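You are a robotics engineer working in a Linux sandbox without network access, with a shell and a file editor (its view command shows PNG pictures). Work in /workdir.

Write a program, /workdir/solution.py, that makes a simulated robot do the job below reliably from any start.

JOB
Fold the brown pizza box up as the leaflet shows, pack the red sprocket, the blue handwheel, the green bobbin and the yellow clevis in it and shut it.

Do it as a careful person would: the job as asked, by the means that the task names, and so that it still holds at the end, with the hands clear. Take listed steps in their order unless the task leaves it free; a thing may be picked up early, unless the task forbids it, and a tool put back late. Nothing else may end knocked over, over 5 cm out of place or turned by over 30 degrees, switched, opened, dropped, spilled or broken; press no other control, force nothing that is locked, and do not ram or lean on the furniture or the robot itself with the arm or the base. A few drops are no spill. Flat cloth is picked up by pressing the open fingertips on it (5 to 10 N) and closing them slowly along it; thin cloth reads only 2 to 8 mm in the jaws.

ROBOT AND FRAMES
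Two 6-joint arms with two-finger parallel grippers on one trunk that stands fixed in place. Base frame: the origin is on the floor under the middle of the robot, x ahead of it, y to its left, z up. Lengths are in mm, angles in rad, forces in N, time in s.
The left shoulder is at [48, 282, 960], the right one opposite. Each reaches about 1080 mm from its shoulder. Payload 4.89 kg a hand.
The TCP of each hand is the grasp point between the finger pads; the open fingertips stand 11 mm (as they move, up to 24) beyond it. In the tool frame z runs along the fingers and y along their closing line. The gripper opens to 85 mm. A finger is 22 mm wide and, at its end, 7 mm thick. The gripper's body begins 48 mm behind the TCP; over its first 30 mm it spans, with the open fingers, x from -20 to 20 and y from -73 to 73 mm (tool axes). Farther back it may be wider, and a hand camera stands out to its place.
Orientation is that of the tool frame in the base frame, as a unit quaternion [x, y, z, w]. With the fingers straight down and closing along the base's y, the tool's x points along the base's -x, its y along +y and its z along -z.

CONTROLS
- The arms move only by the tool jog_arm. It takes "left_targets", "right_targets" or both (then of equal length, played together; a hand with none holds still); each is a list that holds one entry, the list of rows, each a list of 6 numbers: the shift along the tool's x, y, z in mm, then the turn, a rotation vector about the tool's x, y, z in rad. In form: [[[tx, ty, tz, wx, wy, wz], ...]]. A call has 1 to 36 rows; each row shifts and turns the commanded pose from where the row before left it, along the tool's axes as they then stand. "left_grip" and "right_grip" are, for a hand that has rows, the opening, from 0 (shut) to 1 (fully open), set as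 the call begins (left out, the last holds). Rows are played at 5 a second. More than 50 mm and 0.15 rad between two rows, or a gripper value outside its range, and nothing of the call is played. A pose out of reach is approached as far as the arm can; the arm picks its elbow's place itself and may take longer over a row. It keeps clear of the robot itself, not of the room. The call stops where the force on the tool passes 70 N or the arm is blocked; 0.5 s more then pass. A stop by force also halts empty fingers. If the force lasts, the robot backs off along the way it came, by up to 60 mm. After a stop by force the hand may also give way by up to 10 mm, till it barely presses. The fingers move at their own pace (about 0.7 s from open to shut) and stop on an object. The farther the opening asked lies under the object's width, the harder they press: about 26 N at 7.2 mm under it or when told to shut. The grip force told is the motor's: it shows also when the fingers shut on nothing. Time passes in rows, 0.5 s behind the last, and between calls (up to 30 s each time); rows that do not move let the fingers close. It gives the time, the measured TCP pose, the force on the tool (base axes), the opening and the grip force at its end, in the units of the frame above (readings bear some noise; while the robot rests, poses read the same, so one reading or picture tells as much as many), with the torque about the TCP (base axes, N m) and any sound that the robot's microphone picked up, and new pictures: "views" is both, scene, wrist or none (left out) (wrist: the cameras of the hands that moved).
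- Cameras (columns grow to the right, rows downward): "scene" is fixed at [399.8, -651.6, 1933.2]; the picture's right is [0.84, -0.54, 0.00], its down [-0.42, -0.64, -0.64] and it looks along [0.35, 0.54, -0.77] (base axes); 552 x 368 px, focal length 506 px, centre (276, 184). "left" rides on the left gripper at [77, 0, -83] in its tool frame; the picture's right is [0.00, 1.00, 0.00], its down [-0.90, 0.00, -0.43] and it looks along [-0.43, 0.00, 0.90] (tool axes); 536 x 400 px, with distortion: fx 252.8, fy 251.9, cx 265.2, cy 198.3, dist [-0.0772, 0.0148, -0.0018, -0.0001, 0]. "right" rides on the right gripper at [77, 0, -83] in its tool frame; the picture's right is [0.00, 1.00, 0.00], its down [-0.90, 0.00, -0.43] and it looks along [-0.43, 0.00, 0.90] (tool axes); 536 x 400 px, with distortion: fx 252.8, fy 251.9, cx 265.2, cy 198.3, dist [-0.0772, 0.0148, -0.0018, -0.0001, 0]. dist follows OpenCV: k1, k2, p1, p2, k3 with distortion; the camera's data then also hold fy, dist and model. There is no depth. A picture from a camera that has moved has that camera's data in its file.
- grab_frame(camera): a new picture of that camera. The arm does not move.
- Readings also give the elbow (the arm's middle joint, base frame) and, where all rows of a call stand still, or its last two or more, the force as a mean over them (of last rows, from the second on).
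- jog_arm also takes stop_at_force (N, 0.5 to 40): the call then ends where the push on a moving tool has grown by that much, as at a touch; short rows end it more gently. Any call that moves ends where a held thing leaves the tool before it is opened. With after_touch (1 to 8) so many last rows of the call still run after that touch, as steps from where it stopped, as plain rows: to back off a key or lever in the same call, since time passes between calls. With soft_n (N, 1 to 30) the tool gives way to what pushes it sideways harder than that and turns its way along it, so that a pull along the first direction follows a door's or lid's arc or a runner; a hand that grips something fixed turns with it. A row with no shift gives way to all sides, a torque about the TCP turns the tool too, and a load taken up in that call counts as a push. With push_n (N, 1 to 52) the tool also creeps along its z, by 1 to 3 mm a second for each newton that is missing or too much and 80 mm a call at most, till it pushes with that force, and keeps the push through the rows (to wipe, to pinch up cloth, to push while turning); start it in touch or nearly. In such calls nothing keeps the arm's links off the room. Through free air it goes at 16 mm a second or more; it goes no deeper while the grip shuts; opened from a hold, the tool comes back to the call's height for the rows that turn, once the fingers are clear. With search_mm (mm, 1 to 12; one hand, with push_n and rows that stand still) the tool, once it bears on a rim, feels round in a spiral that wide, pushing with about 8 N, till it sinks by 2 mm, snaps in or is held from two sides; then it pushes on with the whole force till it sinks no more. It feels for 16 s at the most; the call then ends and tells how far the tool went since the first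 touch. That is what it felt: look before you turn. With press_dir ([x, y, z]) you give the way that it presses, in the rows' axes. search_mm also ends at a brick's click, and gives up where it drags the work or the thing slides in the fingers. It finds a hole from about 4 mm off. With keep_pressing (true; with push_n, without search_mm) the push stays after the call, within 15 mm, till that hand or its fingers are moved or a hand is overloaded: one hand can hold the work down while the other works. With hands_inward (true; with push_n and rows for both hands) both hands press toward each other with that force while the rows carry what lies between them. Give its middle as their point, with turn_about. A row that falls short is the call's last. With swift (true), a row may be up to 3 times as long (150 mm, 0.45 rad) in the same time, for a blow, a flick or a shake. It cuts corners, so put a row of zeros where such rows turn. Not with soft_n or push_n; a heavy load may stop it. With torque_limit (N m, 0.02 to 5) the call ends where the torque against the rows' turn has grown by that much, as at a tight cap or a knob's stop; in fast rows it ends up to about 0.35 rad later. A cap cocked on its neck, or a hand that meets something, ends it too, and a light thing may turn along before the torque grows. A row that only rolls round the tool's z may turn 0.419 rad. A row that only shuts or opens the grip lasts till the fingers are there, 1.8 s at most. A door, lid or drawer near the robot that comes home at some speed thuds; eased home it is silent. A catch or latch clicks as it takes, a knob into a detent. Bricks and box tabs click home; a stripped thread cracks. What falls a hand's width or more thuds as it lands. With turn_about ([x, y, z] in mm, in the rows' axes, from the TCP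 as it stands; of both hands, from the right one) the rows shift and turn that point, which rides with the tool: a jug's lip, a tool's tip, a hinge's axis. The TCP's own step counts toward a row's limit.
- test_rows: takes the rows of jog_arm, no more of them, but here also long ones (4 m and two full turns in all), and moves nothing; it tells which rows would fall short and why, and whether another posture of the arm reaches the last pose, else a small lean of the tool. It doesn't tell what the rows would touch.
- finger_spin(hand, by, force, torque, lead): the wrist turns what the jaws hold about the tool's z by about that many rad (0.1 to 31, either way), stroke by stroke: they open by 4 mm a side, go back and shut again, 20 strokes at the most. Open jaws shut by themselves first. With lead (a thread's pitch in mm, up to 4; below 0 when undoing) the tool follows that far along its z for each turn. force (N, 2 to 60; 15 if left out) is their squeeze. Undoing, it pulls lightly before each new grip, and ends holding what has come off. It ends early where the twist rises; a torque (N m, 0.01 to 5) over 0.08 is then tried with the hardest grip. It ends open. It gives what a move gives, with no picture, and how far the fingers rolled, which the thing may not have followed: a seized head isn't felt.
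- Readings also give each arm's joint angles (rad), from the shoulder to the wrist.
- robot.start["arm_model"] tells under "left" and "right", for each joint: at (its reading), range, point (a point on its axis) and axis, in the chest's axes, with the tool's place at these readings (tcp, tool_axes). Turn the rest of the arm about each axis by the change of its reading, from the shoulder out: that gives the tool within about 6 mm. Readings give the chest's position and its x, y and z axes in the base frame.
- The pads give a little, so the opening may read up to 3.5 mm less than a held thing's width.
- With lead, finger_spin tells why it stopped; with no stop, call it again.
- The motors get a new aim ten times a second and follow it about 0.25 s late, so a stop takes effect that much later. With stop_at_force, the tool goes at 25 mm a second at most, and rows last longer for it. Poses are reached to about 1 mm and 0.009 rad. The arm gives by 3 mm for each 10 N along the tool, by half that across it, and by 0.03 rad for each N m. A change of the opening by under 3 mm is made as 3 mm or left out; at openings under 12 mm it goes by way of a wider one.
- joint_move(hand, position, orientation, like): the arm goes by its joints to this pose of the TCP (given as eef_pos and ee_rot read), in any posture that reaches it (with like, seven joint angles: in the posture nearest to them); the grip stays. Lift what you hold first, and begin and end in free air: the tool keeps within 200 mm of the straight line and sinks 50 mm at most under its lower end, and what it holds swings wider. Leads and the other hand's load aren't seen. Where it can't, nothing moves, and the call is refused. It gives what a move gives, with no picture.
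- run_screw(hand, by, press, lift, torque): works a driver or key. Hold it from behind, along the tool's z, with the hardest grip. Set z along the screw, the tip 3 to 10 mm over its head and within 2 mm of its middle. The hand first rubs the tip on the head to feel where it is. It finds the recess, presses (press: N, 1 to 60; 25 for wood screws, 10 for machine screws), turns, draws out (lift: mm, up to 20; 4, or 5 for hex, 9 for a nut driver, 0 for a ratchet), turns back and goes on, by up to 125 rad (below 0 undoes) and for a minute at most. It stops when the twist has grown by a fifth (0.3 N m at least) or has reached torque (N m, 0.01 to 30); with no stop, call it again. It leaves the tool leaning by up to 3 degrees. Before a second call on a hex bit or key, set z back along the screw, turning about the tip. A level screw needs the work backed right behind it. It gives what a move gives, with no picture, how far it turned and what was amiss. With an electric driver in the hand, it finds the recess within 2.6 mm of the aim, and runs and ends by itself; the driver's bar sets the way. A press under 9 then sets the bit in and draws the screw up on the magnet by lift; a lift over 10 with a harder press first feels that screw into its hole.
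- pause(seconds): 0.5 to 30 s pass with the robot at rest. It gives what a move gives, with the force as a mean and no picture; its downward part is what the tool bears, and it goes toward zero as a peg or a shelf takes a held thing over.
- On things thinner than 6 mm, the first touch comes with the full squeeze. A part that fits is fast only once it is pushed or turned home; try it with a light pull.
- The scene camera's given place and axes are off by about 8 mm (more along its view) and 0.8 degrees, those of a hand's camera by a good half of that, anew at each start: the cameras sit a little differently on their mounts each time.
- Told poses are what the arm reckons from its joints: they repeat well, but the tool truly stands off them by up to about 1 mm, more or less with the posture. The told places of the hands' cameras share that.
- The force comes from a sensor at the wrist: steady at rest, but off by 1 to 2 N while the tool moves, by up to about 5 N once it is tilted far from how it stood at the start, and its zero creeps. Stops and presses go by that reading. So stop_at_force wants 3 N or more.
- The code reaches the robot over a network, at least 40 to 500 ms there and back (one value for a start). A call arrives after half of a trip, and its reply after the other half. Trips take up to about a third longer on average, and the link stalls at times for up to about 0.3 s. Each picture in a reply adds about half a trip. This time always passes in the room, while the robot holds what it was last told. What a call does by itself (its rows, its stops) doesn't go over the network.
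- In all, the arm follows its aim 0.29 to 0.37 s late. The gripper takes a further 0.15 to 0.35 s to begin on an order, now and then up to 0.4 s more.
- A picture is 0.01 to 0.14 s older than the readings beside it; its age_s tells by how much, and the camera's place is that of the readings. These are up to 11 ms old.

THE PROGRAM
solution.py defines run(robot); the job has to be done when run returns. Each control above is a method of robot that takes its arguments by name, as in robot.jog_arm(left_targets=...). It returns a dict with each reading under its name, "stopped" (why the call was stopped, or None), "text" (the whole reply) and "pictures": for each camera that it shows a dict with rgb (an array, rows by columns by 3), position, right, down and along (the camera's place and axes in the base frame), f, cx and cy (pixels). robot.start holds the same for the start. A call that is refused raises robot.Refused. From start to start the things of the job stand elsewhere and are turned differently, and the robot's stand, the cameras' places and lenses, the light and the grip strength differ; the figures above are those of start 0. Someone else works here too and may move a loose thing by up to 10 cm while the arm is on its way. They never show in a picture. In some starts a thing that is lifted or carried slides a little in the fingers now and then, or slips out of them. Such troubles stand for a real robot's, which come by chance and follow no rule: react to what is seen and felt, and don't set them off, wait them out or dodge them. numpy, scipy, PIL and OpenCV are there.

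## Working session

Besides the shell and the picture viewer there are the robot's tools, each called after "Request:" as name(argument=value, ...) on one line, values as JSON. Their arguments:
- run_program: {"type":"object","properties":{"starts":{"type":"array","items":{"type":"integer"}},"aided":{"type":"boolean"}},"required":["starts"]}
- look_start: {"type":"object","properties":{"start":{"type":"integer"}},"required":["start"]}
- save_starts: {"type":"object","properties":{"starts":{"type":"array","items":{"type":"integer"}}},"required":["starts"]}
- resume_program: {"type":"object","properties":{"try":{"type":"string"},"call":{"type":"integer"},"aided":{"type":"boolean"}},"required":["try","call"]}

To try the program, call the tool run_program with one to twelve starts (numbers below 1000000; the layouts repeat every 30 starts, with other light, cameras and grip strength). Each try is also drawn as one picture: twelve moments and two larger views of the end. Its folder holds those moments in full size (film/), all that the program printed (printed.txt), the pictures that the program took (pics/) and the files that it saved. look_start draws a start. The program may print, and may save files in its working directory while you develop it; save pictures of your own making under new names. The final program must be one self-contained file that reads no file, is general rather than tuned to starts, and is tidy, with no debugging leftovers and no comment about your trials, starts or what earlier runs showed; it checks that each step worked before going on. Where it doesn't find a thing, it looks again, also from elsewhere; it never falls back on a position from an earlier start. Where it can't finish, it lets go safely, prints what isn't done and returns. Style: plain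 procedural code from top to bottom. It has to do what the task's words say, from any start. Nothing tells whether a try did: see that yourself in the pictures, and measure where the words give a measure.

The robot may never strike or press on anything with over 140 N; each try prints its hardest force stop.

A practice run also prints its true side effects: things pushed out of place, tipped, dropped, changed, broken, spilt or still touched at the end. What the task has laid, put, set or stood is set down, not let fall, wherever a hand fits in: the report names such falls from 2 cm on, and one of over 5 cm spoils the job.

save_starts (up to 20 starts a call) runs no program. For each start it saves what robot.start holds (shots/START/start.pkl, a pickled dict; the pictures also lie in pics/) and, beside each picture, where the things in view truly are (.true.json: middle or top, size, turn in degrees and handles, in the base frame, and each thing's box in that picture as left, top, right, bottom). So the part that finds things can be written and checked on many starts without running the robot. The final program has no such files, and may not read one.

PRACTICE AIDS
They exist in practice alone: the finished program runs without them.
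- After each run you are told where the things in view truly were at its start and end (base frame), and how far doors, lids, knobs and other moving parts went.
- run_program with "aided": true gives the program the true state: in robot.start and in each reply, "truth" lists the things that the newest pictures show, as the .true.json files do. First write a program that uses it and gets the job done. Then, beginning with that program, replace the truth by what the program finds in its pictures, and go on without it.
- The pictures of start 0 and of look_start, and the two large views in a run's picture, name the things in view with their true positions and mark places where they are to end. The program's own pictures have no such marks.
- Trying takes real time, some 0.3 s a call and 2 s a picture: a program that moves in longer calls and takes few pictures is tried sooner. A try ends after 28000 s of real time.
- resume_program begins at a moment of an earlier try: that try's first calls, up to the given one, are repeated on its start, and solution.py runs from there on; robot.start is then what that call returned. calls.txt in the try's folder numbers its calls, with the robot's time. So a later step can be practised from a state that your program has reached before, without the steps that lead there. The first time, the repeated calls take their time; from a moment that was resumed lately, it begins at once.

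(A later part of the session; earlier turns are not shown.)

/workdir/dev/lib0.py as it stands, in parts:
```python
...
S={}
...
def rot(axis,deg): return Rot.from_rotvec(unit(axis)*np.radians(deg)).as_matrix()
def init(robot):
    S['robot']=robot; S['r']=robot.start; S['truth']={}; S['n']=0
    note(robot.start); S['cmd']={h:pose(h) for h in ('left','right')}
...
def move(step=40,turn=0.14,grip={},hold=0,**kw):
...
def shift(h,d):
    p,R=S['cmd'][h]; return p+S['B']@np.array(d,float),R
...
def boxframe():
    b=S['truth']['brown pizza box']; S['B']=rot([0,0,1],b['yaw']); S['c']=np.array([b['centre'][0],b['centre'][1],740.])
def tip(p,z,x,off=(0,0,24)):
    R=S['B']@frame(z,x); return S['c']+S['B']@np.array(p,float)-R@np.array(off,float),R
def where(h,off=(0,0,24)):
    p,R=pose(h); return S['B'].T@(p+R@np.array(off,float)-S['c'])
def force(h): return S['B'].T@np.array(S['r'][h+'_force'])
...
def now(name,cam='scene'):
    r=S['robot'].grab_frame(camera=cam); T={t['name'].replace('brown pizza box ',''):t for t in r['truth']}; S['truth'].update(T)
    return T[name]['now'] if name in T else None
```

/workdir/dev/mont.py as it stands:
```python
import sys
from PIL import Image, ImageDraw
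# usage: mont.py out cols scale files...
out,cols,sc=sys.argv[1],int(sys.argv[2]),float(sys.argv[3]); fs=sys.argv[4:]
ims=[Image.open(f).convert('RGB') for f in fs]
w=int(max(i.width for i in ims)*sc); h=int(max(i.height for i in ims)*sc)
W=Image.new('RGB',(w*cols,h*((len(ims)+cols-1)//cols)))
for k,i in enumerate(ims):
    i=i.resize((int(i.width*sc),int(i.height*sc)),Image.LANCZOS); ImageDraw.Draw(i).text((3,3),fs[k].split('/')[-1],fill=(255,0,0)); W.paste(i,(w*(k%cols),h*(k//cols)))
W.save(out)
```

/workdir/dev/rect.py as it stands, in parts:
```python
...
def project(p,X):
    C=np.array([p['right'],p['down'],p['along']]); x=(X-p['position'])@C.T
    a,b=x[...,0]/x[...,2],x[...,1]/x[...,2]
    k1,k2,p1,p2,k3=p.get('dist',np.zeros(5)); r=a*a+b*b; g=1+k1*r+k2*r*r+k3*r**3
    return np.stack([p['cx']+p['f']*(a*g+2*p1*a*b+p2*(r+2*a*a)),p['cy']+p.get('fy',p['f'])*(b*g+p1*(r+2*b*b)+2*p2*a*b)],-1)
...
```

Request:
resume_program(try="010_start16", call=42, aided=true)

```text
start 16: the program ran to its end; ended at 183 s after 45 calls; force stops 0; side effects: order box is still touched; order box left side is still touched; picture: runs/012_start16/film.png
truly, at the start (base frame, mm): brown pizza box middle [774.0, 99.0, 741.0], turned 23.0 degrees; red sprocket middle [831.0, -237.0, 750.0], turned 46.0 degrees; brown pizza box inside top [774.0, 100.0, 743.0], turned 23.0 degrees; blue handwheel middle [734.0, -294.0, 751.0], turned 71.0 degrees; green bobbin middle [728.0, -365.0, 752.0], turned 151.0 degrees; yellow clevis middle [914.0, -193.0, 750.0], turned 24.0 degrees; brown pizza box left back ear middle [621.0, 165.0, 741.0], turned to 0.0 degrees (shut 90.0, open 0.0); brown pizza box left lid wing middle [584.0, 280.0, 741.0], turned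 to 0.0 degrees (shut 90.0, open 0.0); brown pizza box left side middle [667.0, 54.0, 741.0], turned to 0.0 degrees (shut 90.0, open 0.0); brown pizza box back wall middle [728.0, 211.0, 741.0], turned to -0.0 degrees (shut 90.0, open 0.0); brown pizza box lid middle [683.0, 318.0, 741.0], turned to -0.0 degrees (shut 90.0, open 0.0); brown pizza box left front ear middle [715.0, -59.0, 741.0], turned to -0.0 degrees (shut 90.0, open 0.0); brown pizza box lid flap middle [640.0, 421.0, 741.0], turned to 0.0 degrees (shut 90.0, open 0.0)
truly, at the end (base frame, mm): brown pizza box middle [775.0, 99.0, 741.0], turned 24.0 degrees; blue handwheel middle [734.0, -294.0, 751.0], turned 71.0 degrees; green bobbin middle [728.0, -365.0, 752.0], turned 151.0 degrees; yellow clevis middle [914.0, -193.0, 750.0], turned 24.0 degrees; brown pizza box left side middle [689.0, 60.0, 766.0], turned to 81.9 degrees (shut 90.0, open 0.0); brown pizza box back wall middle [725.0, 210.0, 741.0], turned to 0.0 degrees (shut 90.0, open 0.0); brown pizza box right side middle [880.0, 147.0, 749.0], turned to 17.5 degrees (shut 90.0, open 0.0); brown pizza box left front ear middle [739.0, -52.0, 766.0], turned to -0.1 degrees (shut 90.0, open 0.0); brown pizza box right back ear middle [830.0, 257.0, 749.0], turned to -0.0 degrees (shut 90.0, open 0.0); brown pizza box left back ear middle [639.0, 170.0, 766.0], turned to -0.0 degrees (shut 90.0, open 0.0); brown pizza box front wall middle [825.0, -11.0, 742.0], turned to 0.0 degrees (shut 90.0, open 0.0); brown pizza box right front ear middle [930.0, 35.0, 749.0], turned to -0.0 degrees (shut 90.0, open 0.0); brown pizza box lid middle [677.0, 315.0, 742.0], turned to -0.0 degrees (shut 90.0, open 0.0); brown pizza box inner wall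 middle [848.0, -62.0, 742.0], turned to 0.0 degrees (shut 90.0, open 0.0); brown pizza box right lid wing middle [773.0, 362.0, 742.0], turned to 0.1 degrees (shut 90.0, open 0.0); brown pizza box left lid wing middle [579.0, 274.0, 742.0], turned to 0.5 degrees (shut 90.0, open 0.0)
truly, parts that move: brown pizza box left back ear turns from 90 (shut) to 0 (open) degrees: 0 at the start, 0 to 0 on the way, -0 at the end; brown pizza box left lid wing turns from 90 (shut) to 0 (open) degrees: 0 at the start, 0 to 0.5 on the way, 0.5 at the end; brown pizza box left side turns from 90 (shut) to 0 (open) degrees: 0 at the start, 0 to 130.6 on the way, 81.9 at the end; brown pizza box back wall turns from 90 (shut) to 0 (open) degrees: -0 at the start, -0.1 to -0 on the way, 0 at the end; brown pizza box lid turns from 90 (shut) to 0 (open) degrees: -0 at the start, -0 to 0.1 on the way, -0 at the end; brown pizza box left front ear turns from 90 (shut) to 0 (open) degrees: -0 at the start, -0.1 to -0 on the way, -0.1 at the end; brown pizza box lid flap turns from 90 (shut) to 0 (open) degrees: 0 at the start, 0 to 0 on the way, 0 at the end; brown pizza box right side turns from 90 (shut) to 0 (open) degrees: 7.9 at the start, 7.9 to 39.9 on the way, 17.5 at the end
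in [-130.2   17.6] [-13.4   2.3] 29.9 [774.0, 100.0, 741.0]
fold60 [-112.9   32. ] [-5.1 -0.5] 55.6 [776.0, 101.0, 741.0]
  back [-124.6   18.6] [-5.3  3. ] 38.9 [776.0, 101.0, 741.0]
fold90 [-94.8  39. ] [-4.5 -1. ] 78.5 [776.0, 100.0, 741.0]
  back [-120.4   24.4] [-1.7  1.2] 47.2 [776.0, 100.0, 741.0]
fold90 [-94.7  39.1] [-4.2 -1.5] 79.0 [776.0, 100.0, 741.0]
  back [-120.1   24.5] [-0.9  0.8] 47.6 [776.0, 100.0, 741.0]
fold110 [-82.3  39. ] [-4.   1.8] 98.0 [776.0, 100.0, 741.0]
  back [-111.    32.2] [-1.   0.4] 58.8 [775.0, 100.0, 741.0]
fold125 [-72.9  34.9] [-2.8  2.5] 113.9 [775.0, 100.0, 741.0]
  back [-102.3   35.8] [-0.3 -1.2] 66.9 [775.0, 100.0, 741.0]
fold140 [-64.8  28.8] [-1.3  3.4] 130.6 [775.0, 100.0, 741.0]
  back [-93.  38.] [-0.1 -1.7] 81.8 [775.0, 100.0, 741.0]
wait [-93.  38.] [-0.1 -1.7] 81.8 [775.0, 99.0, 741.0]
fold120 [-74.5  34.9] [-1.9  1. ] 112.0 [775.0, 99.0, 741.0]
  back [-92.8  37.6] [-0.1 -1.6] 82.2 [775.0, 99.0, 741.0]
fold120 [-74.4  34.6] [-1.7  0.3] 112.5 [775.0, 99.0, 741.0]
  back [-93.1  37.9] [-0.1 -2. ] 81.9 [775.0, 99.0, 741.0]
wait [-93.1  37.9] [-0.1 -2. ] 81.9 [775.0, 99.0, 741.0]
```

```bash
cd /workdir
cat > dev/survey.py <<'E'
import numpy as np, cv2, pickle,sys
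from rect import project
ims=[]
for s in range(30):
    p=pickle.load(open(f'../shots/{s}/start.pkl','rb'))['pictures']['scene']
    X,Y=np.meshgrid(np.arange(1250,450,-4.),np.arange(800,-500,-4.),indexing='ij')
    uv=project(p,np.stack([X,Y,0*X+740],-1)).astype(np.float32)
    im=cv2.remap(p['rgb'][:,:,::-1].copy(),uv[...,0],uv[...,1],cv2.INTER_LINEAR)
    for x in (600,700,1000,1100): im[(1250-x)//4,::4]=(255,0,0)
    im[::4,200]=(255,0,0)
    cv2.putText(im,str(s),(2,14),0,.5,(0,0,255),2); ims.append(im)
cv2.imwrite('/tmp/a.png',np.vstack([np.hstack(ims[i*5:i*5+5]) for i in range(6)]))
E
cd dev; python3 survey.py
cat > e10.py <<'E'
def run(robot):
    init(robot); boxframe(); S['B']=np.eye(3)
    def lg(tag): now('lid'); b=S['truth']['brown pizza box']; print(tag,where('left'),force('left'),S['r']['left_wrist_torque'],b['centre'],b['yaw'])
    z=[0,0,-1]
    for g,n in [(0,5),(1,5),(1,15)]:
        boxframe(); c=S['B']@[0,60,0]; S['B']=np.eye(3)
        move(left=tip(c+[0,0,30],z,[-1,0,0]),grip={'left':g})
        move(left=shift('left',[0,0,-50]),stop_at_force=3)
        move(left=shift('left',[0,0,0]),hold=3,push_n=n); lg('down')
        for d in ([20,0,0],[20,0,0],[-40,0,0]):
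            move(left=shift('left',d),step=5,push_n=n); lg('drag')
        p,R=S['cmd']['left']
        move(left=(p,rot([0,0,1],-20)@R),turn=.05,push_n=n); lg('turn')
        move(left=(p,R),turn=.05,push_n=n); lg('turn')
        move(left=shift('left',[0,0,30]))
    move(left=tip(c+[0,0,30],z,[-1,0,0]),grip={'left':1})
    move(left=shift('left',[0,0,-50]),stop_at_force=3)
    move(left=shift('left',[0,100,0]),step=10,push_n=5); lg('far')
    move(left=shift('left',[0,0,60]))
E
cat lib0.py e10.py > ../solution.py
```

```text
(no output)
```

View /tmp/a.png

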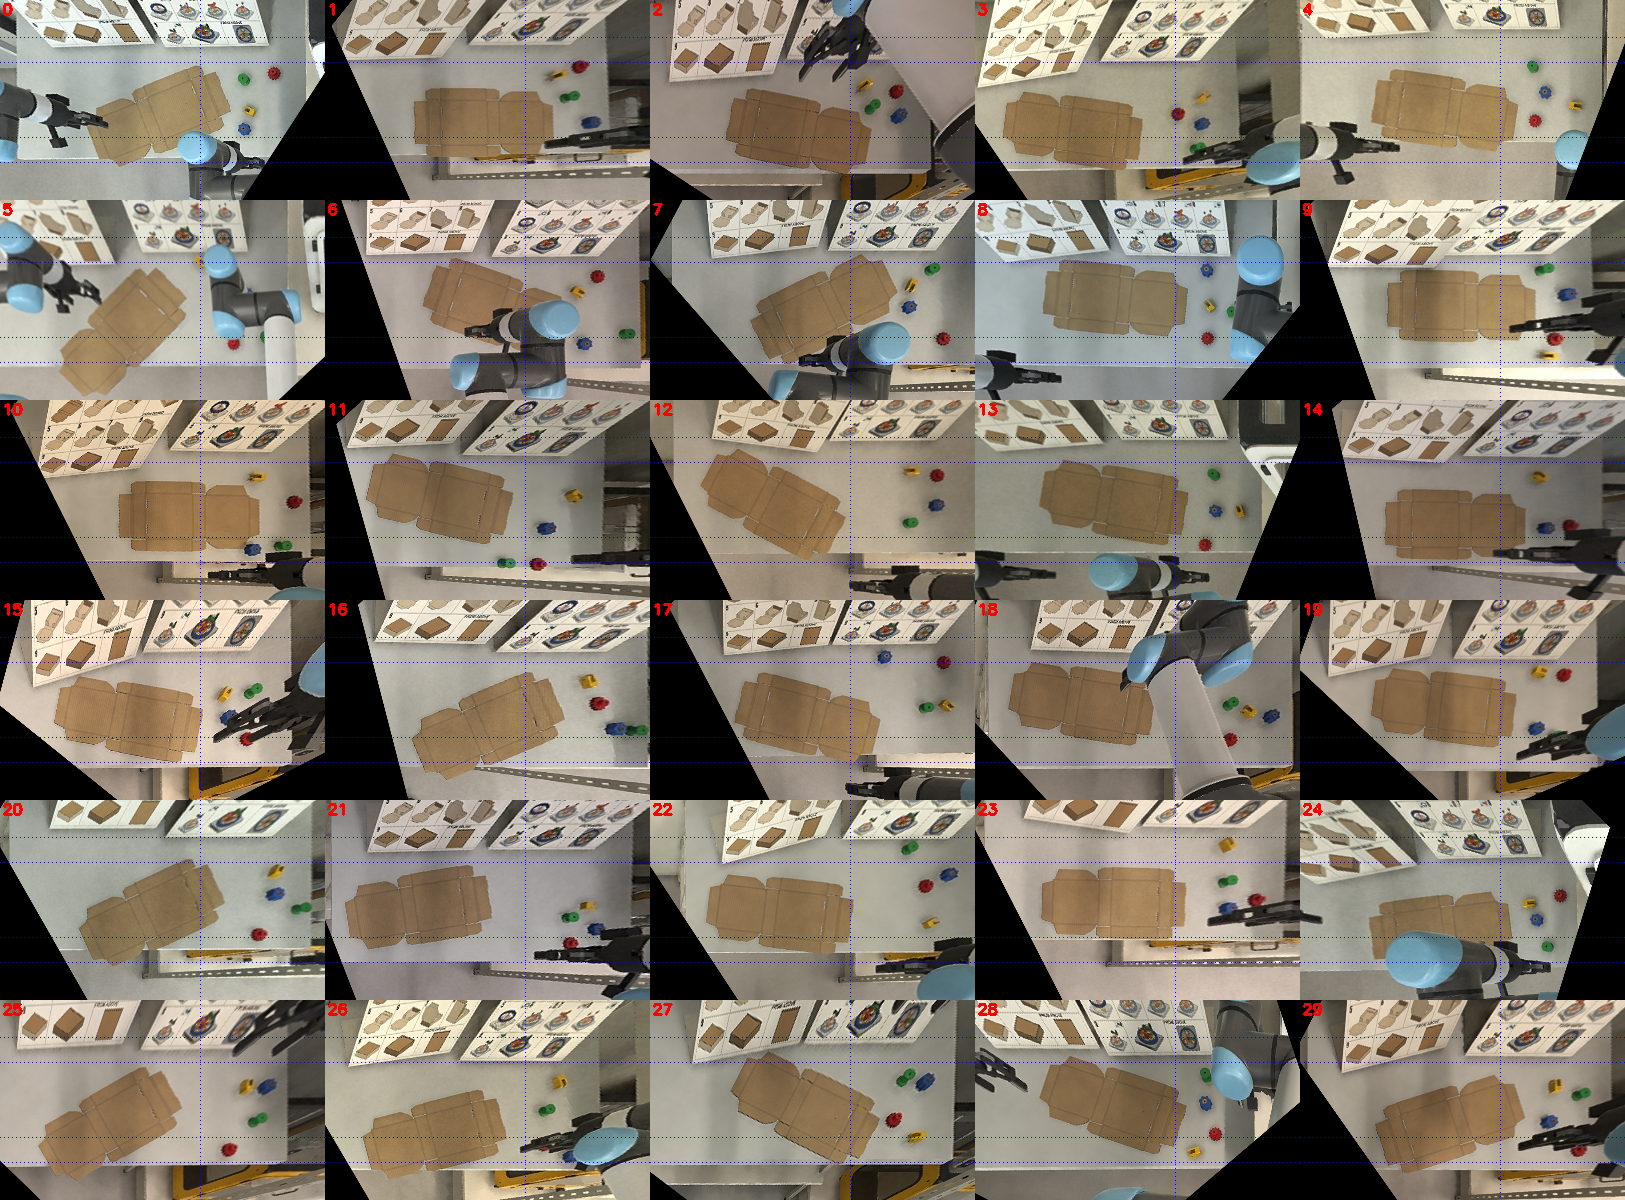

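Request:
run_program(starts=[13], aided=true)

```text
start 13: the program ran to its end; ended at 65 s after 50 calls; force stops 0; side effects: none; picture: runs/013_start13/film.png
truly, at the start (base frame, mm): brown pizza box middle [823.0, 154.0, 741.0], turned -10.0 degrees; red sprocket middle [663.0, -125.0, 750.0], turned 86.0 degrees; brown pizza box inside top [823.0, 156.0, 743.0], turned -10.0 degrees; blue handwheel middle [796.0, -170.0, 751.0], turned -9.0 degrees; green bobbin middle [939.0, -164.0, 752.0], turned -80.0 degrees; yellow clevis middle [795.0, -266.0, 750.0], turned 19.0 degrees; brown pizza box left side middle [708.0, 175.0, 741.0], turned to 0.0 degrees (shut 90.0, open 0.0); brown pizza box left front ear middle [687.0, 54.0, 741.0], turned to -0.0 degrees (shut 90.0, open 0.0); brown pizza box left back ear middle [729.0, 293.0, 741.0], turned to 0.0 degrees (shut 90.0, open 0.0); brown pizza box inner wall middle [792.0, -20.0, 741.0], turned to 0.0 degrees (shut 90.0, open 0.0); brown pizza box left lid wing middle [760.0, 410.0, 741.0], turned to 0.0 degrees (shut 90.0, open 0.0)
truly, at the end (base frame, mm): brown pizza box middle [830.0, 212.0, 742.0], turned -11.0 degrees; red sprocket middle [663.0, -125.0, 750.0], turned 86.0 degrees; brown pizza box inside top [831.0, 213.0, 743.0], turned -11.0 degrees; blue handwheel middle [796.0, -170.0, 751.0], turned -9.0 degrees; green bobbin middle [939.0, -164.0, 752.0], turned -80.0 degrees; yellow clevis middle [795.0, -266.0, 750.0], turned 19.0 degrees; brown pizza box back wall middle [854.0, 331.0, 741.0], turned to -0.0 degrees (shut 90.0, open 0.0); brown pizza box left back ear middle [740.0, 352.0, 742.0], turned to 0.0 degrees (shut 90.0, open 0.0); brown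 pizza box right back ear middle [967.0, 308.0, 742.0], turned to 0.0 degrees (shut 90.0, open 0.0); brown pizza box lid middle [876.0, 445.0, 741.0], turned to 0.0 degrees (shut 90.0, open 0.0); brown pizza box left side middle [716.0, 234.0, 742.0], turned to 0.0 degrees (shut 90.0, open 0.0); brown pizza box right side middle [944.0, 189.0, 742.0], turned to 0.0 degrees (shut 90.0, open 0.0); brown pizza box left lid wing middle [772.0, 468.0, 742.0], turned to 0.0 degrees (shut 90.0, open 0.0); brown pizza box right lid wing middle [981.0, 427.0, 742.0], turned to 0.0 degrees (shut 90.0, open 0.0); brown pizza box front wall middle [807.0, 93.0, 742.0], turned to 0.0 degrees (shut 90.0, open 0.0); brown pizza box left front ear middle [693.0, 114.0, 742.0], turned to 0.0 degrees (shut 90.0, open 0.0)
truly, parts that move: brown pizza box left side turns from 90 (shut) to 0 (open) degrees: 0 at the start, 0 to 0 on the way, 0 at the end; brown pizza box left front ear turns from 90 (shut) to 0 (open) degrees: -0 at the start, -0 to -0 on the way, 0 at the end; brown pizza box left back ear turns from 90 (shut) to 0 (open) degrees: 0 at the start, 0 to 0 on the way, 0 at the end; brown pizza box inner wall turns from 90 (shut) to 0 (open) degrees: 0 at the start, 0 to 0 on the way, 0 at the end; brown pizza box left lid wing turns from 90 (shut) to 0 (open) degrees: 0 at the start, 0 to 0 on the way, 0 at the end; brown pizza box back wall turns from 90 (shut) to 0 (open) degrees: -0 at the start, -0 to -0 on the way, -0 at the end; brown pizza box right side turns from 90 (shut) to 0 (open) degrees: 0 at the start, 0 to 0 on the way, 0 at the end; brown pizza box right back ear turns from 90 (shut) to 0 (open) degrees: 0 at the start, 0 to 0 on the way, 0 at the end
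down [10.4 58.9  2.3] [-1.3  0.4  4.6] [-0.01, -0.02, 0.01] [823.0, 154.0, 741.0] -10.0
drag [29.6 58.9  2.4] [-2.4 -1.3  4.9] [0.06, -0.01, 0.03] [837.0, 154.0, 741.0] -10.0
drag [49.7 59.   2.5] [-2.2 -0.5  4.6] [-0.04, 0.01, 0.01] [853.0, 154.0, 741.0] -9.0
drag [11.4 58.9  2.6] [2.1 0.1 5.7] [0.06, -0.07, -0.01] [822.0, 154.0, 741.0] -10.0
turn [10.8 59.2  2.3] [-0.6  0.6  6.2] [0.07, 0.06, 0.05] [822.0, 154.0, 741.0] -10.0
turn [10.6 59.5  2.3] [1.2 1.7 4. ] [0.03, 0.02, -0.01] [822.0, 154.0, 741.0] -10.0
down [ 10.1  59.  -10.6] [-1.3  0.1  5.2] [0.16, -0.02, 0.05] [822.0, 154.0, 741.0] -10.0
drag [ 30.3  58.6 -10.7] [-2.5 -0.5  4.7] [0.12, -0.05, 0.06] [838.0, 154.0, 741.0] -10.0
drag [ 50.2  58.9 -10.7] [-3.2 -0.3  6.1] [0.02, -0.09, 0.04] [856.0, 153.0, 741.0] -10.0
drag [ 11.6  58.8 -10.8] [3.  0.  5.1] [0.1, 0.06, -0.05] [825.0, 153.0, 741.0] -10.0
turn [ 10.3  59.3 -10.8] [-1.2  0.9  4.6] [0.14, -0.02, 0.14] [829.0, 152.0, 741.0] -11.0
turn [ 11.8  58.6 -10.8] [2.1 0.1 5.2] [0.12, -0.1, -0.01] [825.0, 153.0, 741.0] -10.0
down [  9.8  59.3 -10.9] [-4.2  0.6 14.3] [0.11, 0.04, 0.03] [825.0, 153.0, 741.0] -10.0
drag [ 29.4  58.7 -11.9] [-5.8  0.5 12.2] [-0.01, 0.01, -0.01] [844.0, 152.0, 741.0] -10.0
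drag [ 49.6  58.9 -12.8] [-5.9  0.1 12.6] [-0.02, -0.01, 0.03] [863.0, 152.0, 741.0] -10.0
drag [ 13.7  59.1 -14. ] [ 5.5 -0.2 15.2] [0.32, -0.03, -0.07] [830.0, 152.0, 741.0] -10.0
turn [ 11.2  59.  -15.8] [-1.2  0.3 13.4] [0.18, -0.06, 0.27] [830.0, 152.0, 741.0] -10.0
turn [ 13.3  59.2 -17. ] [ 1.8  0.7 12.8] [0.06, 0.01, -0.23] [830.0, 152.0, 741.0] -10.0
STOP stopped in row 1 (left hand): the held thing left the tool; the commanded pose is now the measured one
far [ 10.4 158.6 -10.9] [-0.6 -2.3  4.8] [-0.06, -0.04, 0.02] [830.0, 212.0, 741.0] -11.0
```

```bash
cd /workdir
cd dev; cat > lib1.py <<'E'
import numpy as np, cv2, pickle
from scipy.spatial.transform import Rotation as Rot
np.set_printoptions(precision=1,suppress=True,linewidth=200)
S={}
HANDS=('left','right'); SIDE={'left':1,'right':-1}; OTHER={'left':'right','right':'left'}
DOWN=np.diag([-1.,1.,-1.]); UP=np.array([0,0,1.])
def unit(v):
    v=np.array(v,float); return v/np.linalg.norm(v)
def frame(z,x):
    z=unit(z); x=np.array(x,float); x=unit(x-z*(x@z)); return np.column_stack([x,np.cross(z,x),z])
def rot(axis,deg): return Rot.from_rotvec(unit(axis)*np.radians(deg)).as_matrix()
def sin(d): return np.sin(np.radians(d))
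def cos(d): return np.cos(np.radians(d))
def tan(d): return np.tan(np.radians(d))
def init(robot):
    S['robot']=robot; S['truth']={}; note(robot.start); S['cmd']={h:pose(h) for h in HANDS}; S['z']=740.
def note(r):
    if 'left_eef_pos' in r: S['r']=r
    for t in (r.get('truth') or []): S['truth'][t['name'].replace('brown pizza box ','')]=t
    return r
def pose(h):
    r=S['r']; return np.array(r[h+'_eef_pos'],float),Rot.from_quat(r[h+'_ee_rot']).as_matrix()
def split(h,R):
    a=np.cross(-UP,R[:,2]); n=np.linalg.norm(a); t=a/max(n,1e-9)*np.arctan2(n,-R[2,2])
    M=Rot.from_rotvec(-t).as_matrix()@R@DOWN; cut=np.radians(155 if h=='left' else 215)
    return np.array([t[0],t[1],(np.arctan2(M[1,0],M[0,0])-cut)%(2*np.pi)+cut-2*np.pi])
def join(a): return (Rot.from_rotvec([a[0],a[1],0])*Rot.from_rotvec([0,0,a[2]])).as_matrix()@DOWN
def stretch(h,P):
    p,R=P; w=p-242*R[:,2]-[60,420*SIDE[h],960]; a=np.cross(np.cross(UP,w),R[:,2])
    return np.linalg.norm(w+100*unit(a))
def move(step=40,turn=0.13,grip={},hold=0,**kw):
    ways={h:kw.pop(h) for h in HANDS if h in kw}
    ways={h:[S['cmd'][h]]+(w if isinstance(w,list) else [w]) for h,w in ways.items()}
    m=max(len(w) for w in ways.values()); n=np.ones(m-1,int)
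    for h,w in ways.items():
        w+=[w[-1]]*(m-len(w))
        for i in range(m-1):
            d=split(h,w[i+1][1])-split(h,w[i][1])
            n[i]=max(n[i],np.ceil(np.linalg.norm(w[i+1][0]-w[i][0])/step),np.ceil((np.hypot(d[0],d[1])+abs(d[2]))/turn))
    path={}; rows={}
    for h,w in ways.items():
        P=[w[0]]
        for i in range(m-1):
            a,b=split(h,w[i][1]),split(h,w[i+1][1])
            P+=[(w[i][0]+(w[i+1][0]-w[i][0])*u,join(a+(b-a)*u)) for u in np.arange(1,n[i]+1)/n[i]]
        P+=[P[-1]]*hold; path[h]=P
        rows[h]=[[float(v) for v in np.r_[R.T@(q-p),Rot.from_matrix(R.T@Q).as_rotvec()]] for (p,R),(q,Q) in zip(P,P[1:])]
        s=max(stretch(h,x) for x in P)
        if s>805: print('  stretch',h,round(s))
    N=n.sum()+hold
    for i in range(0,N,36):
        a={h+'_targets':[r[i:i+36]] for h,r in rows.items()}
        for h,g in grip.items(): a[h+'_grip']=float(g)
        r=note(S['robot'].jog_arm(**a,**kw))
        short=[k for k in r if 'out of reach' in k]
        for k in short: print(k,r[k])
        if r['stopped']:
            if 'as much as was asked' not in r['stopped']: print('STOP',r['stopped'])
            break
        if short: break
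    for h,w in ways.items():
        if r['stopped'] or short or 'push_n' in kw:
            p,R=pose(h); F=np.array(r[h+'_force'])
            S['cmd'][h]=(p-0.3*F*(np.linalg.norm(F)>2.5),R)
        else: S['cmd'][h]=w[-1]
    return r
def resync(*hs):
    for h in hs: S['cmd'][h]=pose(h)
def setbox(x,y,yaw): S['B']=rot(UP,yaw); S['c']=np.array([x,y,S['z']]); S['yaw']=yaw
def tip(p,z,x,off=(0,0,24)):
    R=S['B']@frame(z,x); return S['c']+S['B']@np.array(p,float)-R@np.array(off,float),R
def wtip(p,z,x=(-1,0,0),off=(0,0,24)):
    R=frame(z,x); return np.array(p,float)-R@np.array(off,float),R
def where(h,off=(0,0,24)):
    p,R=pose(h); return S['B'].T@(p+R@np.array(off,float)-S['c'])
def force(h): return S['B'].T@np.array(S['r'][h+'_force'])
def shift(h,d):
    p,R=S['cmd'][h]; return p+S['B']@np.array(d,float),R
def pdir(h,d): return [float(v) for v in S['cmd'][h][1].T@S['B']@unit(d)]
def holddown(h,n=20):
    move(**{h:shift(h,[0,0,-40])},stop_at_force=4)
    move(**{h:S['cmd'][h]},hold=3,push_n=n,keep_pressing=True,press_dir=pdir(h,-UP))
def rise(*hs,by=60):
    move(**{h:shift(h,[0,0,by]) for h in hs},hold=1); resync(*hs)
def travel(height=130,grip={},**goal):
    ways={}
    for h,(q,Q) in goal.items():
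        p,R=S['cmd'][h]; z=max(S['z']+height,min(p[2],q[2]))
        ways[h]=[(np.r_[p[:2],max(z,p[2])],R),(np.r_[q[:2],max(z,q[2])],Q),(q,Q)]
    move(**ways,grip=grip,step=45,turn=.145)
def park(h): return wtip([520,SIDE[h]*400,S['z']+230],-UP)
def leaning(h,p,least=0,x=(-1,0,0)):
    d=unit(np.r_[np.array(p)[:2]-[60,420*SIDE[h]],0])
    for a in range(least,56,5):
        P=wtip(p,d*sin(a)-UP*cos(a),x)
        if stretch(h,P)<775: break
    return P[1]
# ---- dev helpers
def log(tag,h,off=(0,0,24)): print(tag,h[0],'tip',where(h,off),'F',force(h),'w',S['r'][h+'_grip_width'])
def see(tag='',cams=('scene',),save=None,quiet=False):
    seen=set()
    for c in cams:
        r=note(S['robot'].grab_frame(camera=c)); seen|={t['name'].replace('brown pizza box ','') for t in r['truth']}
        if save:
            p=r['pictures'][c]; pickle.dump((p,r['truth']),open(f'{save}_{c}.pkl','wb')); cv2.imwrite(f'{save}_{c}.png',p['rgb'][:,:,::-1])
    T=S['truth']; b=T['brown pizza box']
    if not quiet: print(' ',tag,{''.join(w[0] for w in k.split()):t['now'] for k,t in T.items() if k in seen and 'now' in t and abs(t['now'])>0.9},b['centre'],b['yaw'],b['tilt'],'' if 'brown pizza box' in seen else 'UNSEEN')
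    return b
def locate(tag='',**kw):
    b=see(tag,**kw); setbox(b['centre'][0],b['centre'][1],b['yaw'])
E
cat > ops1.py <<'E'
def drag(h,goal):
    for i in range(3):
        d=np.r_[goal,S['z']]-S['c']
        if np.linalg.norm(d)<8: return
        a=S['c']+S['B']@[0,20,0]; Ra,Rb=leaning(h,a),leaning(h,a+d); R=Ra if Ra[2,2]>Rb[2,2] else Rb
        travel(height=60,**{h:(a+[0,0,25]-R@[0,0,24],R)},grip={h:0})
        move(**{h:shift(h,[0,0,-40])},stop_at_force=4)
        move(**{h:S['cmd'][h]},hold=2,push_n=14,press_dir=pdir(h,-UP))
        move(**{h:shift(h,S['B'].T@d*1.05)},step=8,push_n=14,press_dir=pdir(h,-UP))
        rise(h,by=40); locate('drag')
def swing(edge):
    turn=(90-S['yaw']+180)%360-180; sg=np.sign(turn); pusher='left' if sg>0 else 'right'; pin=OTHER[pusher]
    R=leaning(pin,S['c'],15); c,y0=S['c'].copy(),S['yaw']
    def at(a,x,z): return wtip(c+rot(UP,y0+a)@[sg*x,255,z],-UP,rot(UP,(a-turn)*1.0)@[-1,0,0])
    travel(**{pin:(c+[0,0,25]-R@[0,0,24],R),pusher:at(0,150,20)},grip={pin:0,pusher:0})
    holddown(pin,8)
    move(**{pusher:shift(pusher,[0,0,-30])},stop_at_force=3)
    move(**{pusher:[at(a,132.3,0) for a in np.linspace(0,turn,int(abs(turn)/3)+1)]},step=20,push_n=3,press_dir=[0,0,1]); log('swung',pusher)
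    move(**{pusher:shift(pusher,[0,0,0])},hold=1)
    p,R=S['cmd'][pusher]; move(**{pusher:[(p+[0,SIDE[pusher]*20,0],R),(p+[0,SIDE[pusher]*20,120],R)]})
    rise(pin); locate('swing')
E
cat > e11.py <<'E'
def run(robot):
    init(robot); locate('start'); edge=615
    drag('left',[edge+118,190])
    swing(edge)
    travel(left=park('left'),right=park('right')); locate('parked')
E
cat lib1.py ops1.py e11.py > ../solution.py
```

```text
(no output)
```

Request:
run_program(starts=[0], aided=true)

```text
start 0: the program ran to its end; ended at 43 s after 24 calls; force stops 0; side effects: none; picture: runs/014_start0/film.png
truly, at the start (base frame, mm): brown pizza box middle [828.0, 106.0, 741.0], turned 21.0 degrees; red sprocket middle [967.0, -289.0, 750.0], turned 73.0 degrees; brown pizza box inside top [828.0, 107.0, 743.0], turned 21.0 degrees; blue handwheel middle [742.0, -170.0, 751.0], turned 142.0 degrees; green bobbin middle [941.0, -170.0, 752.0], turned -124.0 degrees; yellow clevis middle [814.0, -189.0, 750.0], turned 65.0 degrees; brown pizza box left back ear middle [677.0, 177.0, 741.0], turned to 0.0 degrees (shut 90.0, open 0.0); brown pizza box left lid wing middle [643.0, 292.0, 741.0], turned to 0.0 degrees (shut 90.0, open 0.0); brown pizza box back wall middle [785.0, 219.0, 741.0], turned to -0.0 degrees (shut 90.0, open 0.0); brown pizza box lid middle [743.0, 327.0, 741.0], turned to 0.0 degrees (shut 90.0, open 0.0); brown pizza box left side middle [720.0, 64.0, 741.0], turned to 0.0 degrees (shut 90.0, open 0.0); brown pizza box lid flap middle [703.0, 431.0, 741.0], turned to 0.0 degrees (shut 90.0, open 0.0); brown pizza box right lid wing middle [841.0, 368.0, 741.0], turned to 0.0 degrees (shut 90.0, open 0.0);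 brown pizza box right back ear middle [893.0, 260.0, 741.0], turned to 0.0 degrees (shut 90.0, open 0.0); brown pizza box right side middle [937.0, 147.0, 741.0], turned to 0.0 degrees (shut 90.0, open 0.0); brown pizza box left front ear middle [764.0, -50.0, 741.0], turned to -0.0 degrees (shut 90.0, open 0.0)
truly, at the end (base frame, mm): brown pizza box middle [732.0, 187.0, 741.0], turned 90.0 degrees; red sprocket middle [967.0, -289.0, 750.0], turned 73.0 degrees; brown pizza box inside top [730.0, 187.0, 743.0], turned 90.0 degrees; blue handwheel middle [742.0, -170.0, 751.0], turned 142.0 degrees; green bobbin middle [941.0, -170.0, 752.0], turned -124.0 degrees; yellow clevis middle [814.0, -189.0, 750.0], turned 65.0 degrees; brown pizza box right lid wing middle [491.0, 293.0, 733.0], turned to -0.3 degrees (shut 90.0, open 0.0); brown pizza box right back ear middle [611.0, 303.0, 742.0], turned to 0.0 degrees (shut 90.0, open 0.0); brown pizza box lid middle [495.0, 187.0, 733.0], turned to -1.3 degrees (shut 90.0, open 0.0); brown pizza box right side middle [732.0, 303.0, 742.0], turned to 0.0 degrees (shut 90.0, open 0.0); brown pizza box back wall middle [611.0, 187.0, 740.0], turned to -2.6 degrees (shut 90.0, open 0.0); brown pizza box lid flap middle [384.0, 186.0, 725.0], turned to 0.0 degrees (shut 90.0, open 0.0); brown pizza box left lid wing middle [492.0, 80.0, 733.0], turned to 0.0 degrees (shut 90.0, open 0.0); brown pizza box left back ear middle [612.0, 71.0, 742.0], turned to 0.1 degrees (shut 90.0, open 0.0); brown pizza box right front ear middle [854.0, 304.0, 742.0], turned to 0.0 degrees (shut 90.0, open 0.0)
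truly, parts that move: brown pizza box left back ear turns from 90 (shut) to 0 (open) degrees: 0 at the start, 0 to 0.1 on the way, 0.1 at the end; brown pizza box left lid wing turns from 90 (shut) to 0 (open) degrees: 0 at the start, 0 to 0 on the way, 0 at the end; brown pizza box back wall turns from 90 (shut) to 0 (open) degrees: -0 at the start, -2.6 to -0 on the way, -2.6 at the end; brown pizza box lid turns from 90 (shut) to 0 (open) degrees: 0 at the start, -1.3 to 0 on the way, -1.3 at the end; brown pizza box left side turns from 90 (shut) to 0 (open) degrees: 0 at the start, 0 to 0 on the way, 0 at the end; brown pizza box lid flap turns from 90 (shut) to 0 (open) degrees: 0 at the start, 0 to 0 on the way, 0 at the end; brown pizza box right lid wing turns from 90 (shut) to 0 (open) degrees: 0 at the start, -0.3 to 0 on the way, -0.3 at the end; brown pizza box right back ear turns from 90 (shut) to 0 (open) degrees: 0 at the start, 0 to 0 on the way, 0 at the end
  start {} [828.0, 106.0, 741.0] 21.0 0 
  drag {} [748.0, 174.0, 742.0] 18.0 0 
  drag {} [737.0, 187.0, 742.0] 17.0 0 
swung l tip [-204.5  201.7  -12.4] F [1.4 1.2 0. ] w 0.0
  swing {'bw': -2.6} [732.0, 187.0, 741.0] 90.0 0 
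  parked {'bw': -2.6, 'l': -1.3} [732.0, 187.0, 741.0] 90.0 0
```

```bash
cd /workdir/dev; cat > ops2.py <<'E'
def squeeze():
    O=(-11,0,20); z0={}
    def both(d,z): return {h:tip([SIDE[h]*d,0,z+z0.get(h,0)],-UP,[SIDE[h],0,0],O) for h in HANDS}
    def lg(tag): print(tag,*[f"{where(h,O)[::2]} F{force(h)[::2]}" for h in HANDS]); see()
    travel(**both(150,12),grip={'left':.7,'right':.7})
    level={}
    for h in HANDS:
        move(**{h:shift(h,[0,0,-20])},stop_at_force=3,step=3); level[h]=where(h,O)[2]
        move(**{h:shift(h,[0,0,4])},hold=1); resync(h)
    z0.update(level); print('level',level)
    move(**both(147,0.2),step=2)
    move(**both(138,0.2),step=1.5,hold=2); lg('edge')
    move(**both(137,3),step=1,hold=2); lg('lift')
    move(**both(131.5,3.5),step=1,hold=2); lg('buckle')
    for a,pre in [(10,9),(18,8),(28,7),(38,6),(50,5)]:
        move(**both(91.5+49*cos(a)-pre,49*sin(a)*(1-a/160)),step=1.5,hold=2); lg('a%d'%a)
    move(**both(150,22),step=6,hold=1)
    rise(*HANDS,by=80); locate('squeezed')
def overfold(h,top=142):
    s=SIDE[h]; o=OTHER[h]; O=(-11,0,20)
    travel(**{o:tip([-s*30,0,25],[s*0.55,0,-1],[0,1,0]),h:tip([s*150,0,12],-UP,[s,0,0],O)},grip={o:0,h:.7})
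    holddown(o,25)
    def at(a):
        r=40; lean=np.clip(a-70,0,30)
        return tip([s*(91.5+r*cos(a)+1.5*sin(a)),0,1.5+r*sin(a)-1.5*cos(a)],[-s*sin(lean),0,-cos(lean)],[s,0,0],O)
    move(**{h:tip([s*150,0,5],-UP,[s,0,0],O)})
    move(**{h:[tip([s*x,0,z],-UP,[s,0,0],O) for x,z in [(137,5),(130,14),(120,24)]]},step=3); log('in',h,O); see()
    move(**{h:[at(a) for a in range(60,top,10)]+[at(top)]},step=5,hold=2); log('top',h,O); see()
    move(**{h:[at(a) for a in range(top,65,-15)]+[tip([s*125,0,40],-UP,[s,0,0],O)]},step=12)
    rise(h,o,by=90); locate('overfold')
E
cat > e12.py <<'E'
def run(robot):
    init(robot); locate('start')
    squeeze()
    overfold('left'); overfold('right')
    travel(left=park('left'),right=park('right')); locate('parked')
E
cat lib1.py ops1.py ops2.py e12.py > ../solution.py
```

```text
(no output)
```

Request:
resume_program(try="014_start0", call=24, aided=true)

```text
start 0: the program ran to its end; ended at 126 s after 50 calls; force stops 0; side effects: none; picture: runs/015_start0/film.png
truly, at the start (base frame, mm): brown pizza box middle [828.0, 106.0, 741.0], turned 21.0 degrees; red sprocket middle [967.0, -289.0, 750.0], turned 73.0 degrees; brown pizza box inside top [828.0, 107.0, 743.0], turned 21.0 degrees; blue handwheel middle [742.0, -170.0, 751.0], turned 142.0 degrees; green bobbin middle [941.0, -170.0, 752.0], turned -124.0 degrees; yellow clevis middle [814.0, -189.0, 750.0], turned 65.0 degrees; brown pizza box left back ear middle [677.0, 177.0, 741.0], turned to 0.0 degrees (shut 90.0, open 0.0); brown pizza box left lid wing middle [643.0, 292.0, 741.0], turned to 0.0 degrees (shut 90.0, open 0.0); brown pizza box back wall middle [785.0, 219.0, 741.0], turned to -0.0 degrees (shut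 90.0, open 0.0); brown pizza box lid middle [743.0, 327.0, 741.0], turned to 0.0 degrees (shut 90.0, open 0.0); brown pizza box left side middle [720.0, 64.0, 741.0], turned to 0.0 degrees (shut 90.0, open 0.0); brown pizza box lid flap middle [703.0, 431.0, 741.0], turned to 0.0 degrees (shut 90.0, open 0.0); brown pizza box right lid wing middle [841.0, 368.0, 741.0], turned to 0.0 degrees (shut 90.0, open 0.0); brown pizza box right back ear middle [893.0, 260.0, 741.0], turned to 0.0 degrees (shut 90.0, open 0.0); brown pizza box right side middle [937.0, 147.0, 741.0], turned to 0.0 degrees (shut 90.0, open 0.0); brown pizza box left front ear middle [764.0, -50.0, 741.0], turned to -0.0 degrees (shut 90.0, open 0.0)
truly, at the end (base frame, mm): brown pizza box middle [733.0, 188.0, 741.0], turned 90.0 degrees; red sprocket middle [967.0, -289.0, 750.0], turned 73.0 degrees; brown pizza box inside top [731.0, 188.0, 743.0], turned 90.0 degrees; blue handwheel middle [742.0, -170.0, 751.0], turned 142.0 degrees; green bobbin middle [941.0, -170.0, 752.0], turned -124.0 degrees; yellow clevis middle [814.0, -189.0, 750.0], turned 65.0 degrees; brown pizza box right back ear middle [612.0, 292.0, 762.0], turned to -1.0 degrees (shut 90.0, open 0.0); brown pizza box right lid wing middle [492.0, 294.0, 731.0], turned to -0.3 degrees (shut 90.0, open 0.0); brown pizza box right side middle [733.0, 292.0, 763.0], turned to 58.7 degrees (shut 90.0, open 0.0); brown pizza box lid middle [496.0, 188.0, 732.0], turned to -1.7 degrees (shut 90.0, open 0.0); brown pizza box back wall middle [611.0, 188.0, 740.0], turned to -2.9 degrees (shut 90.0, open 0.0); brown pizza box lid flap middle [385.0, 188.0, 723.0], turned to 0.0 degrees (shut 90.0, open 0.0); brown pizza box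 left back ear middle [612.0, 88.0, 764.0], turned to -1.4 degrees (shut 90.0, open 0.0); brown pizza box left lid wing middle [492.0, 82.0, 732.0], turned to 0.0 degrees (shut 90.0, open 0.0); brown pizza box right front ear middle [855.0, 292.0, 762.0], turned to -1.0 degrees (shut 90.0, open 0.0); brown pizza box left side middle [733.0, 88.0, 765.0], turned to 71.0 degrees (shut 90.0, open 0.0)
truly, parts that move: brown pizza box left back ear turns from 90 (shut) to 0 (open) degrees: 0 at the start, -1.5 to 0.1 on the way, -1.4 at the end; brown pizza box left lid wing turns from 90 (shut) to 0 (open) degrees: 0 at the start, 0 to 0 on the way, 0 at the end; brown pizza box back wall turns from 90 (shut) to 0 (open) degrees: -0 at the start, -2.9 to -0 on the way, -2.9 at the end; brown pizza box lid turns from 90 (shut) to 0 (open) degrees: 0 at the start, -1.7 to 0 on the way, -1.7 at the end; brown pizza box left side turns from 90 (shut) to 0 (open) degrees: 0 at the start, 0 to 135.1 on the way, 71 at the end; brown pizza box lid flap turns from 90 (shut) to 0 (open) degrees: 0 at the start, 0 to 0 on the way, 0 at the end; brown pizza box right lid wing turns from 90 (shut) to 0 (open) degrees: 0 at the start, -0.3 to 0 on the way, -0.3 at the end; brown pizza box right back ear turns from 90 (shut) to 0 (open) degrees: 0 at the start, -3.7 to 0 on the way, -1 at the end
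  start {'l': -1.3, 'bw': -2.6} [732.0, 187.0, 741.0] 90.0 0 
level {'left': np.float64(-0.9998759630369705), 'right': np.float64(-0.615496736635464)}
edge [139.5  -0.3] F[ 5.3 -0.6] [-140.2   -0.4] F[-4.8  0.7]
   {'bw': -2.6} [732.0, 186.0, 742.0] 90.0 0 
lift [139.9   1.3] F[ 6.6 -0.9] [-139.7    0.6] F[-6.3 -0.9]
   {'bw': -2.6} [732.0, 187.0, 743.0] 90.0 0 
buckle [139.6   2.2] F[20.7 -0.5] [-139.6    0.6] F[-20.4  -0.4]
   {'rs': 1.8, 'bw': -2.6, 'ls': 1.6} [732.0, 187.0, 742.0] 90.0 0 
a10 [139.    6.8] F[21.2 -0.7] [-139.7    4.9] F[-21.   -0.9]
   {'rs': 6.6, 'bw': -2.6, 'ls': 6.4} [732.0, 186.0, 742.0] 90.0 0 
a18 [138.2  12.4] F[21.5 -0.6] [-138.    11.1] F[-21.6  -1.1]
   {'rs': 14.9, 'bw': -2.6, 'ls': 13.5} [732.0, 187.0, 742.0] 90.0 0 
a28 [136.1  19.2] F[22.9  3.1] [-135.7   18. ] F[-22.7   1.8]
   {'rs': 23.9, 'bw': -2.7, 'ls': 22.1} [732.0, 187.0, 741.0] 90.0 0 
a38 [132.6  25.9] F[23.6  8.3] [-132.3   24.8] F[-23.4   6.7]
   {'rs': 32.7, 'bw': -2.7, 'ls': 31.4} [732.0, 187.0, 741.0] 90.0 0 
a50 [127.3  32.5] F[24.2 15.1] [-126.8   32.1] F[-25.5  14.4]
   {'rs': 43.0, 'bw': -2.7, 'ls': 42.5} [732.0, 187.0, 741.0] 90.0 0 
STOP stopped in row 6 (left hand): the held thing left the tool; the commanded pose is now the measured one
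  squeezed {'rs': 18.7, 'bw': -2.7, 'ls': 18.4} [731.0, 187.0, 741.0] 90.0 0 
in l tip [123.5  -1.2  26.2] F [13.1 -0.1  6.3] w 59.6
   {'rs': 49.6, 'bw': -2.7, 'ls': 18.4} [732.0, 187.0, 741.0] 90.0 0 
top l tip [61.9 -1.3 29.4] F [ 4.7 -0.4  4.8] w 59.6
   {'rbe': -3.7, 'rs': 136.5, 'bw': -2.7, 'rfe': -3.7, 'ls': 18.4} [732.0, 187.0, 741.0] 90.0 0 
  overfold {'rbe': -1.0, 'l': -1.5, 'rs': 72.0, 'bw': -2.7, 'ls': 18.4} [732.0, 187.0, 741.0] 90.0 0 
in r tip [-123.3    0.    25.8] F [-12.4   0.4   5.7] w 59.6
   {'rbe': -1.0, 'l': -1.6, 'rs': 58.8, 'bw': -2.9, 'ls': 47.7} [733.0, 188.0, 741.0] 90.0 0 
top r tip [-61.    0.2  30.7] F [-3.9  1.1  3.6] w 60.1
   {'rbe': -1.0, 'rs': 58.7, 'bw': -2.9, 'lbe': -1.5, 'rfe': -1.0, 'ls': 135.1, 'lfe': -1.5} [733.0, 188.0, 741.0] 90.0 0 
  overfold {'rbe': -1.0, 'l': -1.7, 'rs': 58.7, 'bw': -2.9, 'lbe': -1.4, 'ls': 71.0, 'lfe': -1.3} [733.0, 188.0, 741.0] 90.0 0 
  parked {'rbe': -1.0, 'l': -1.7, 'rs': 58.7, 'bw': -2.9, 'lbe': -1.4, 'rfe': -1.0, 'ls': 71.0} [733.0, 188.0, 741.0] 90.0 0
```

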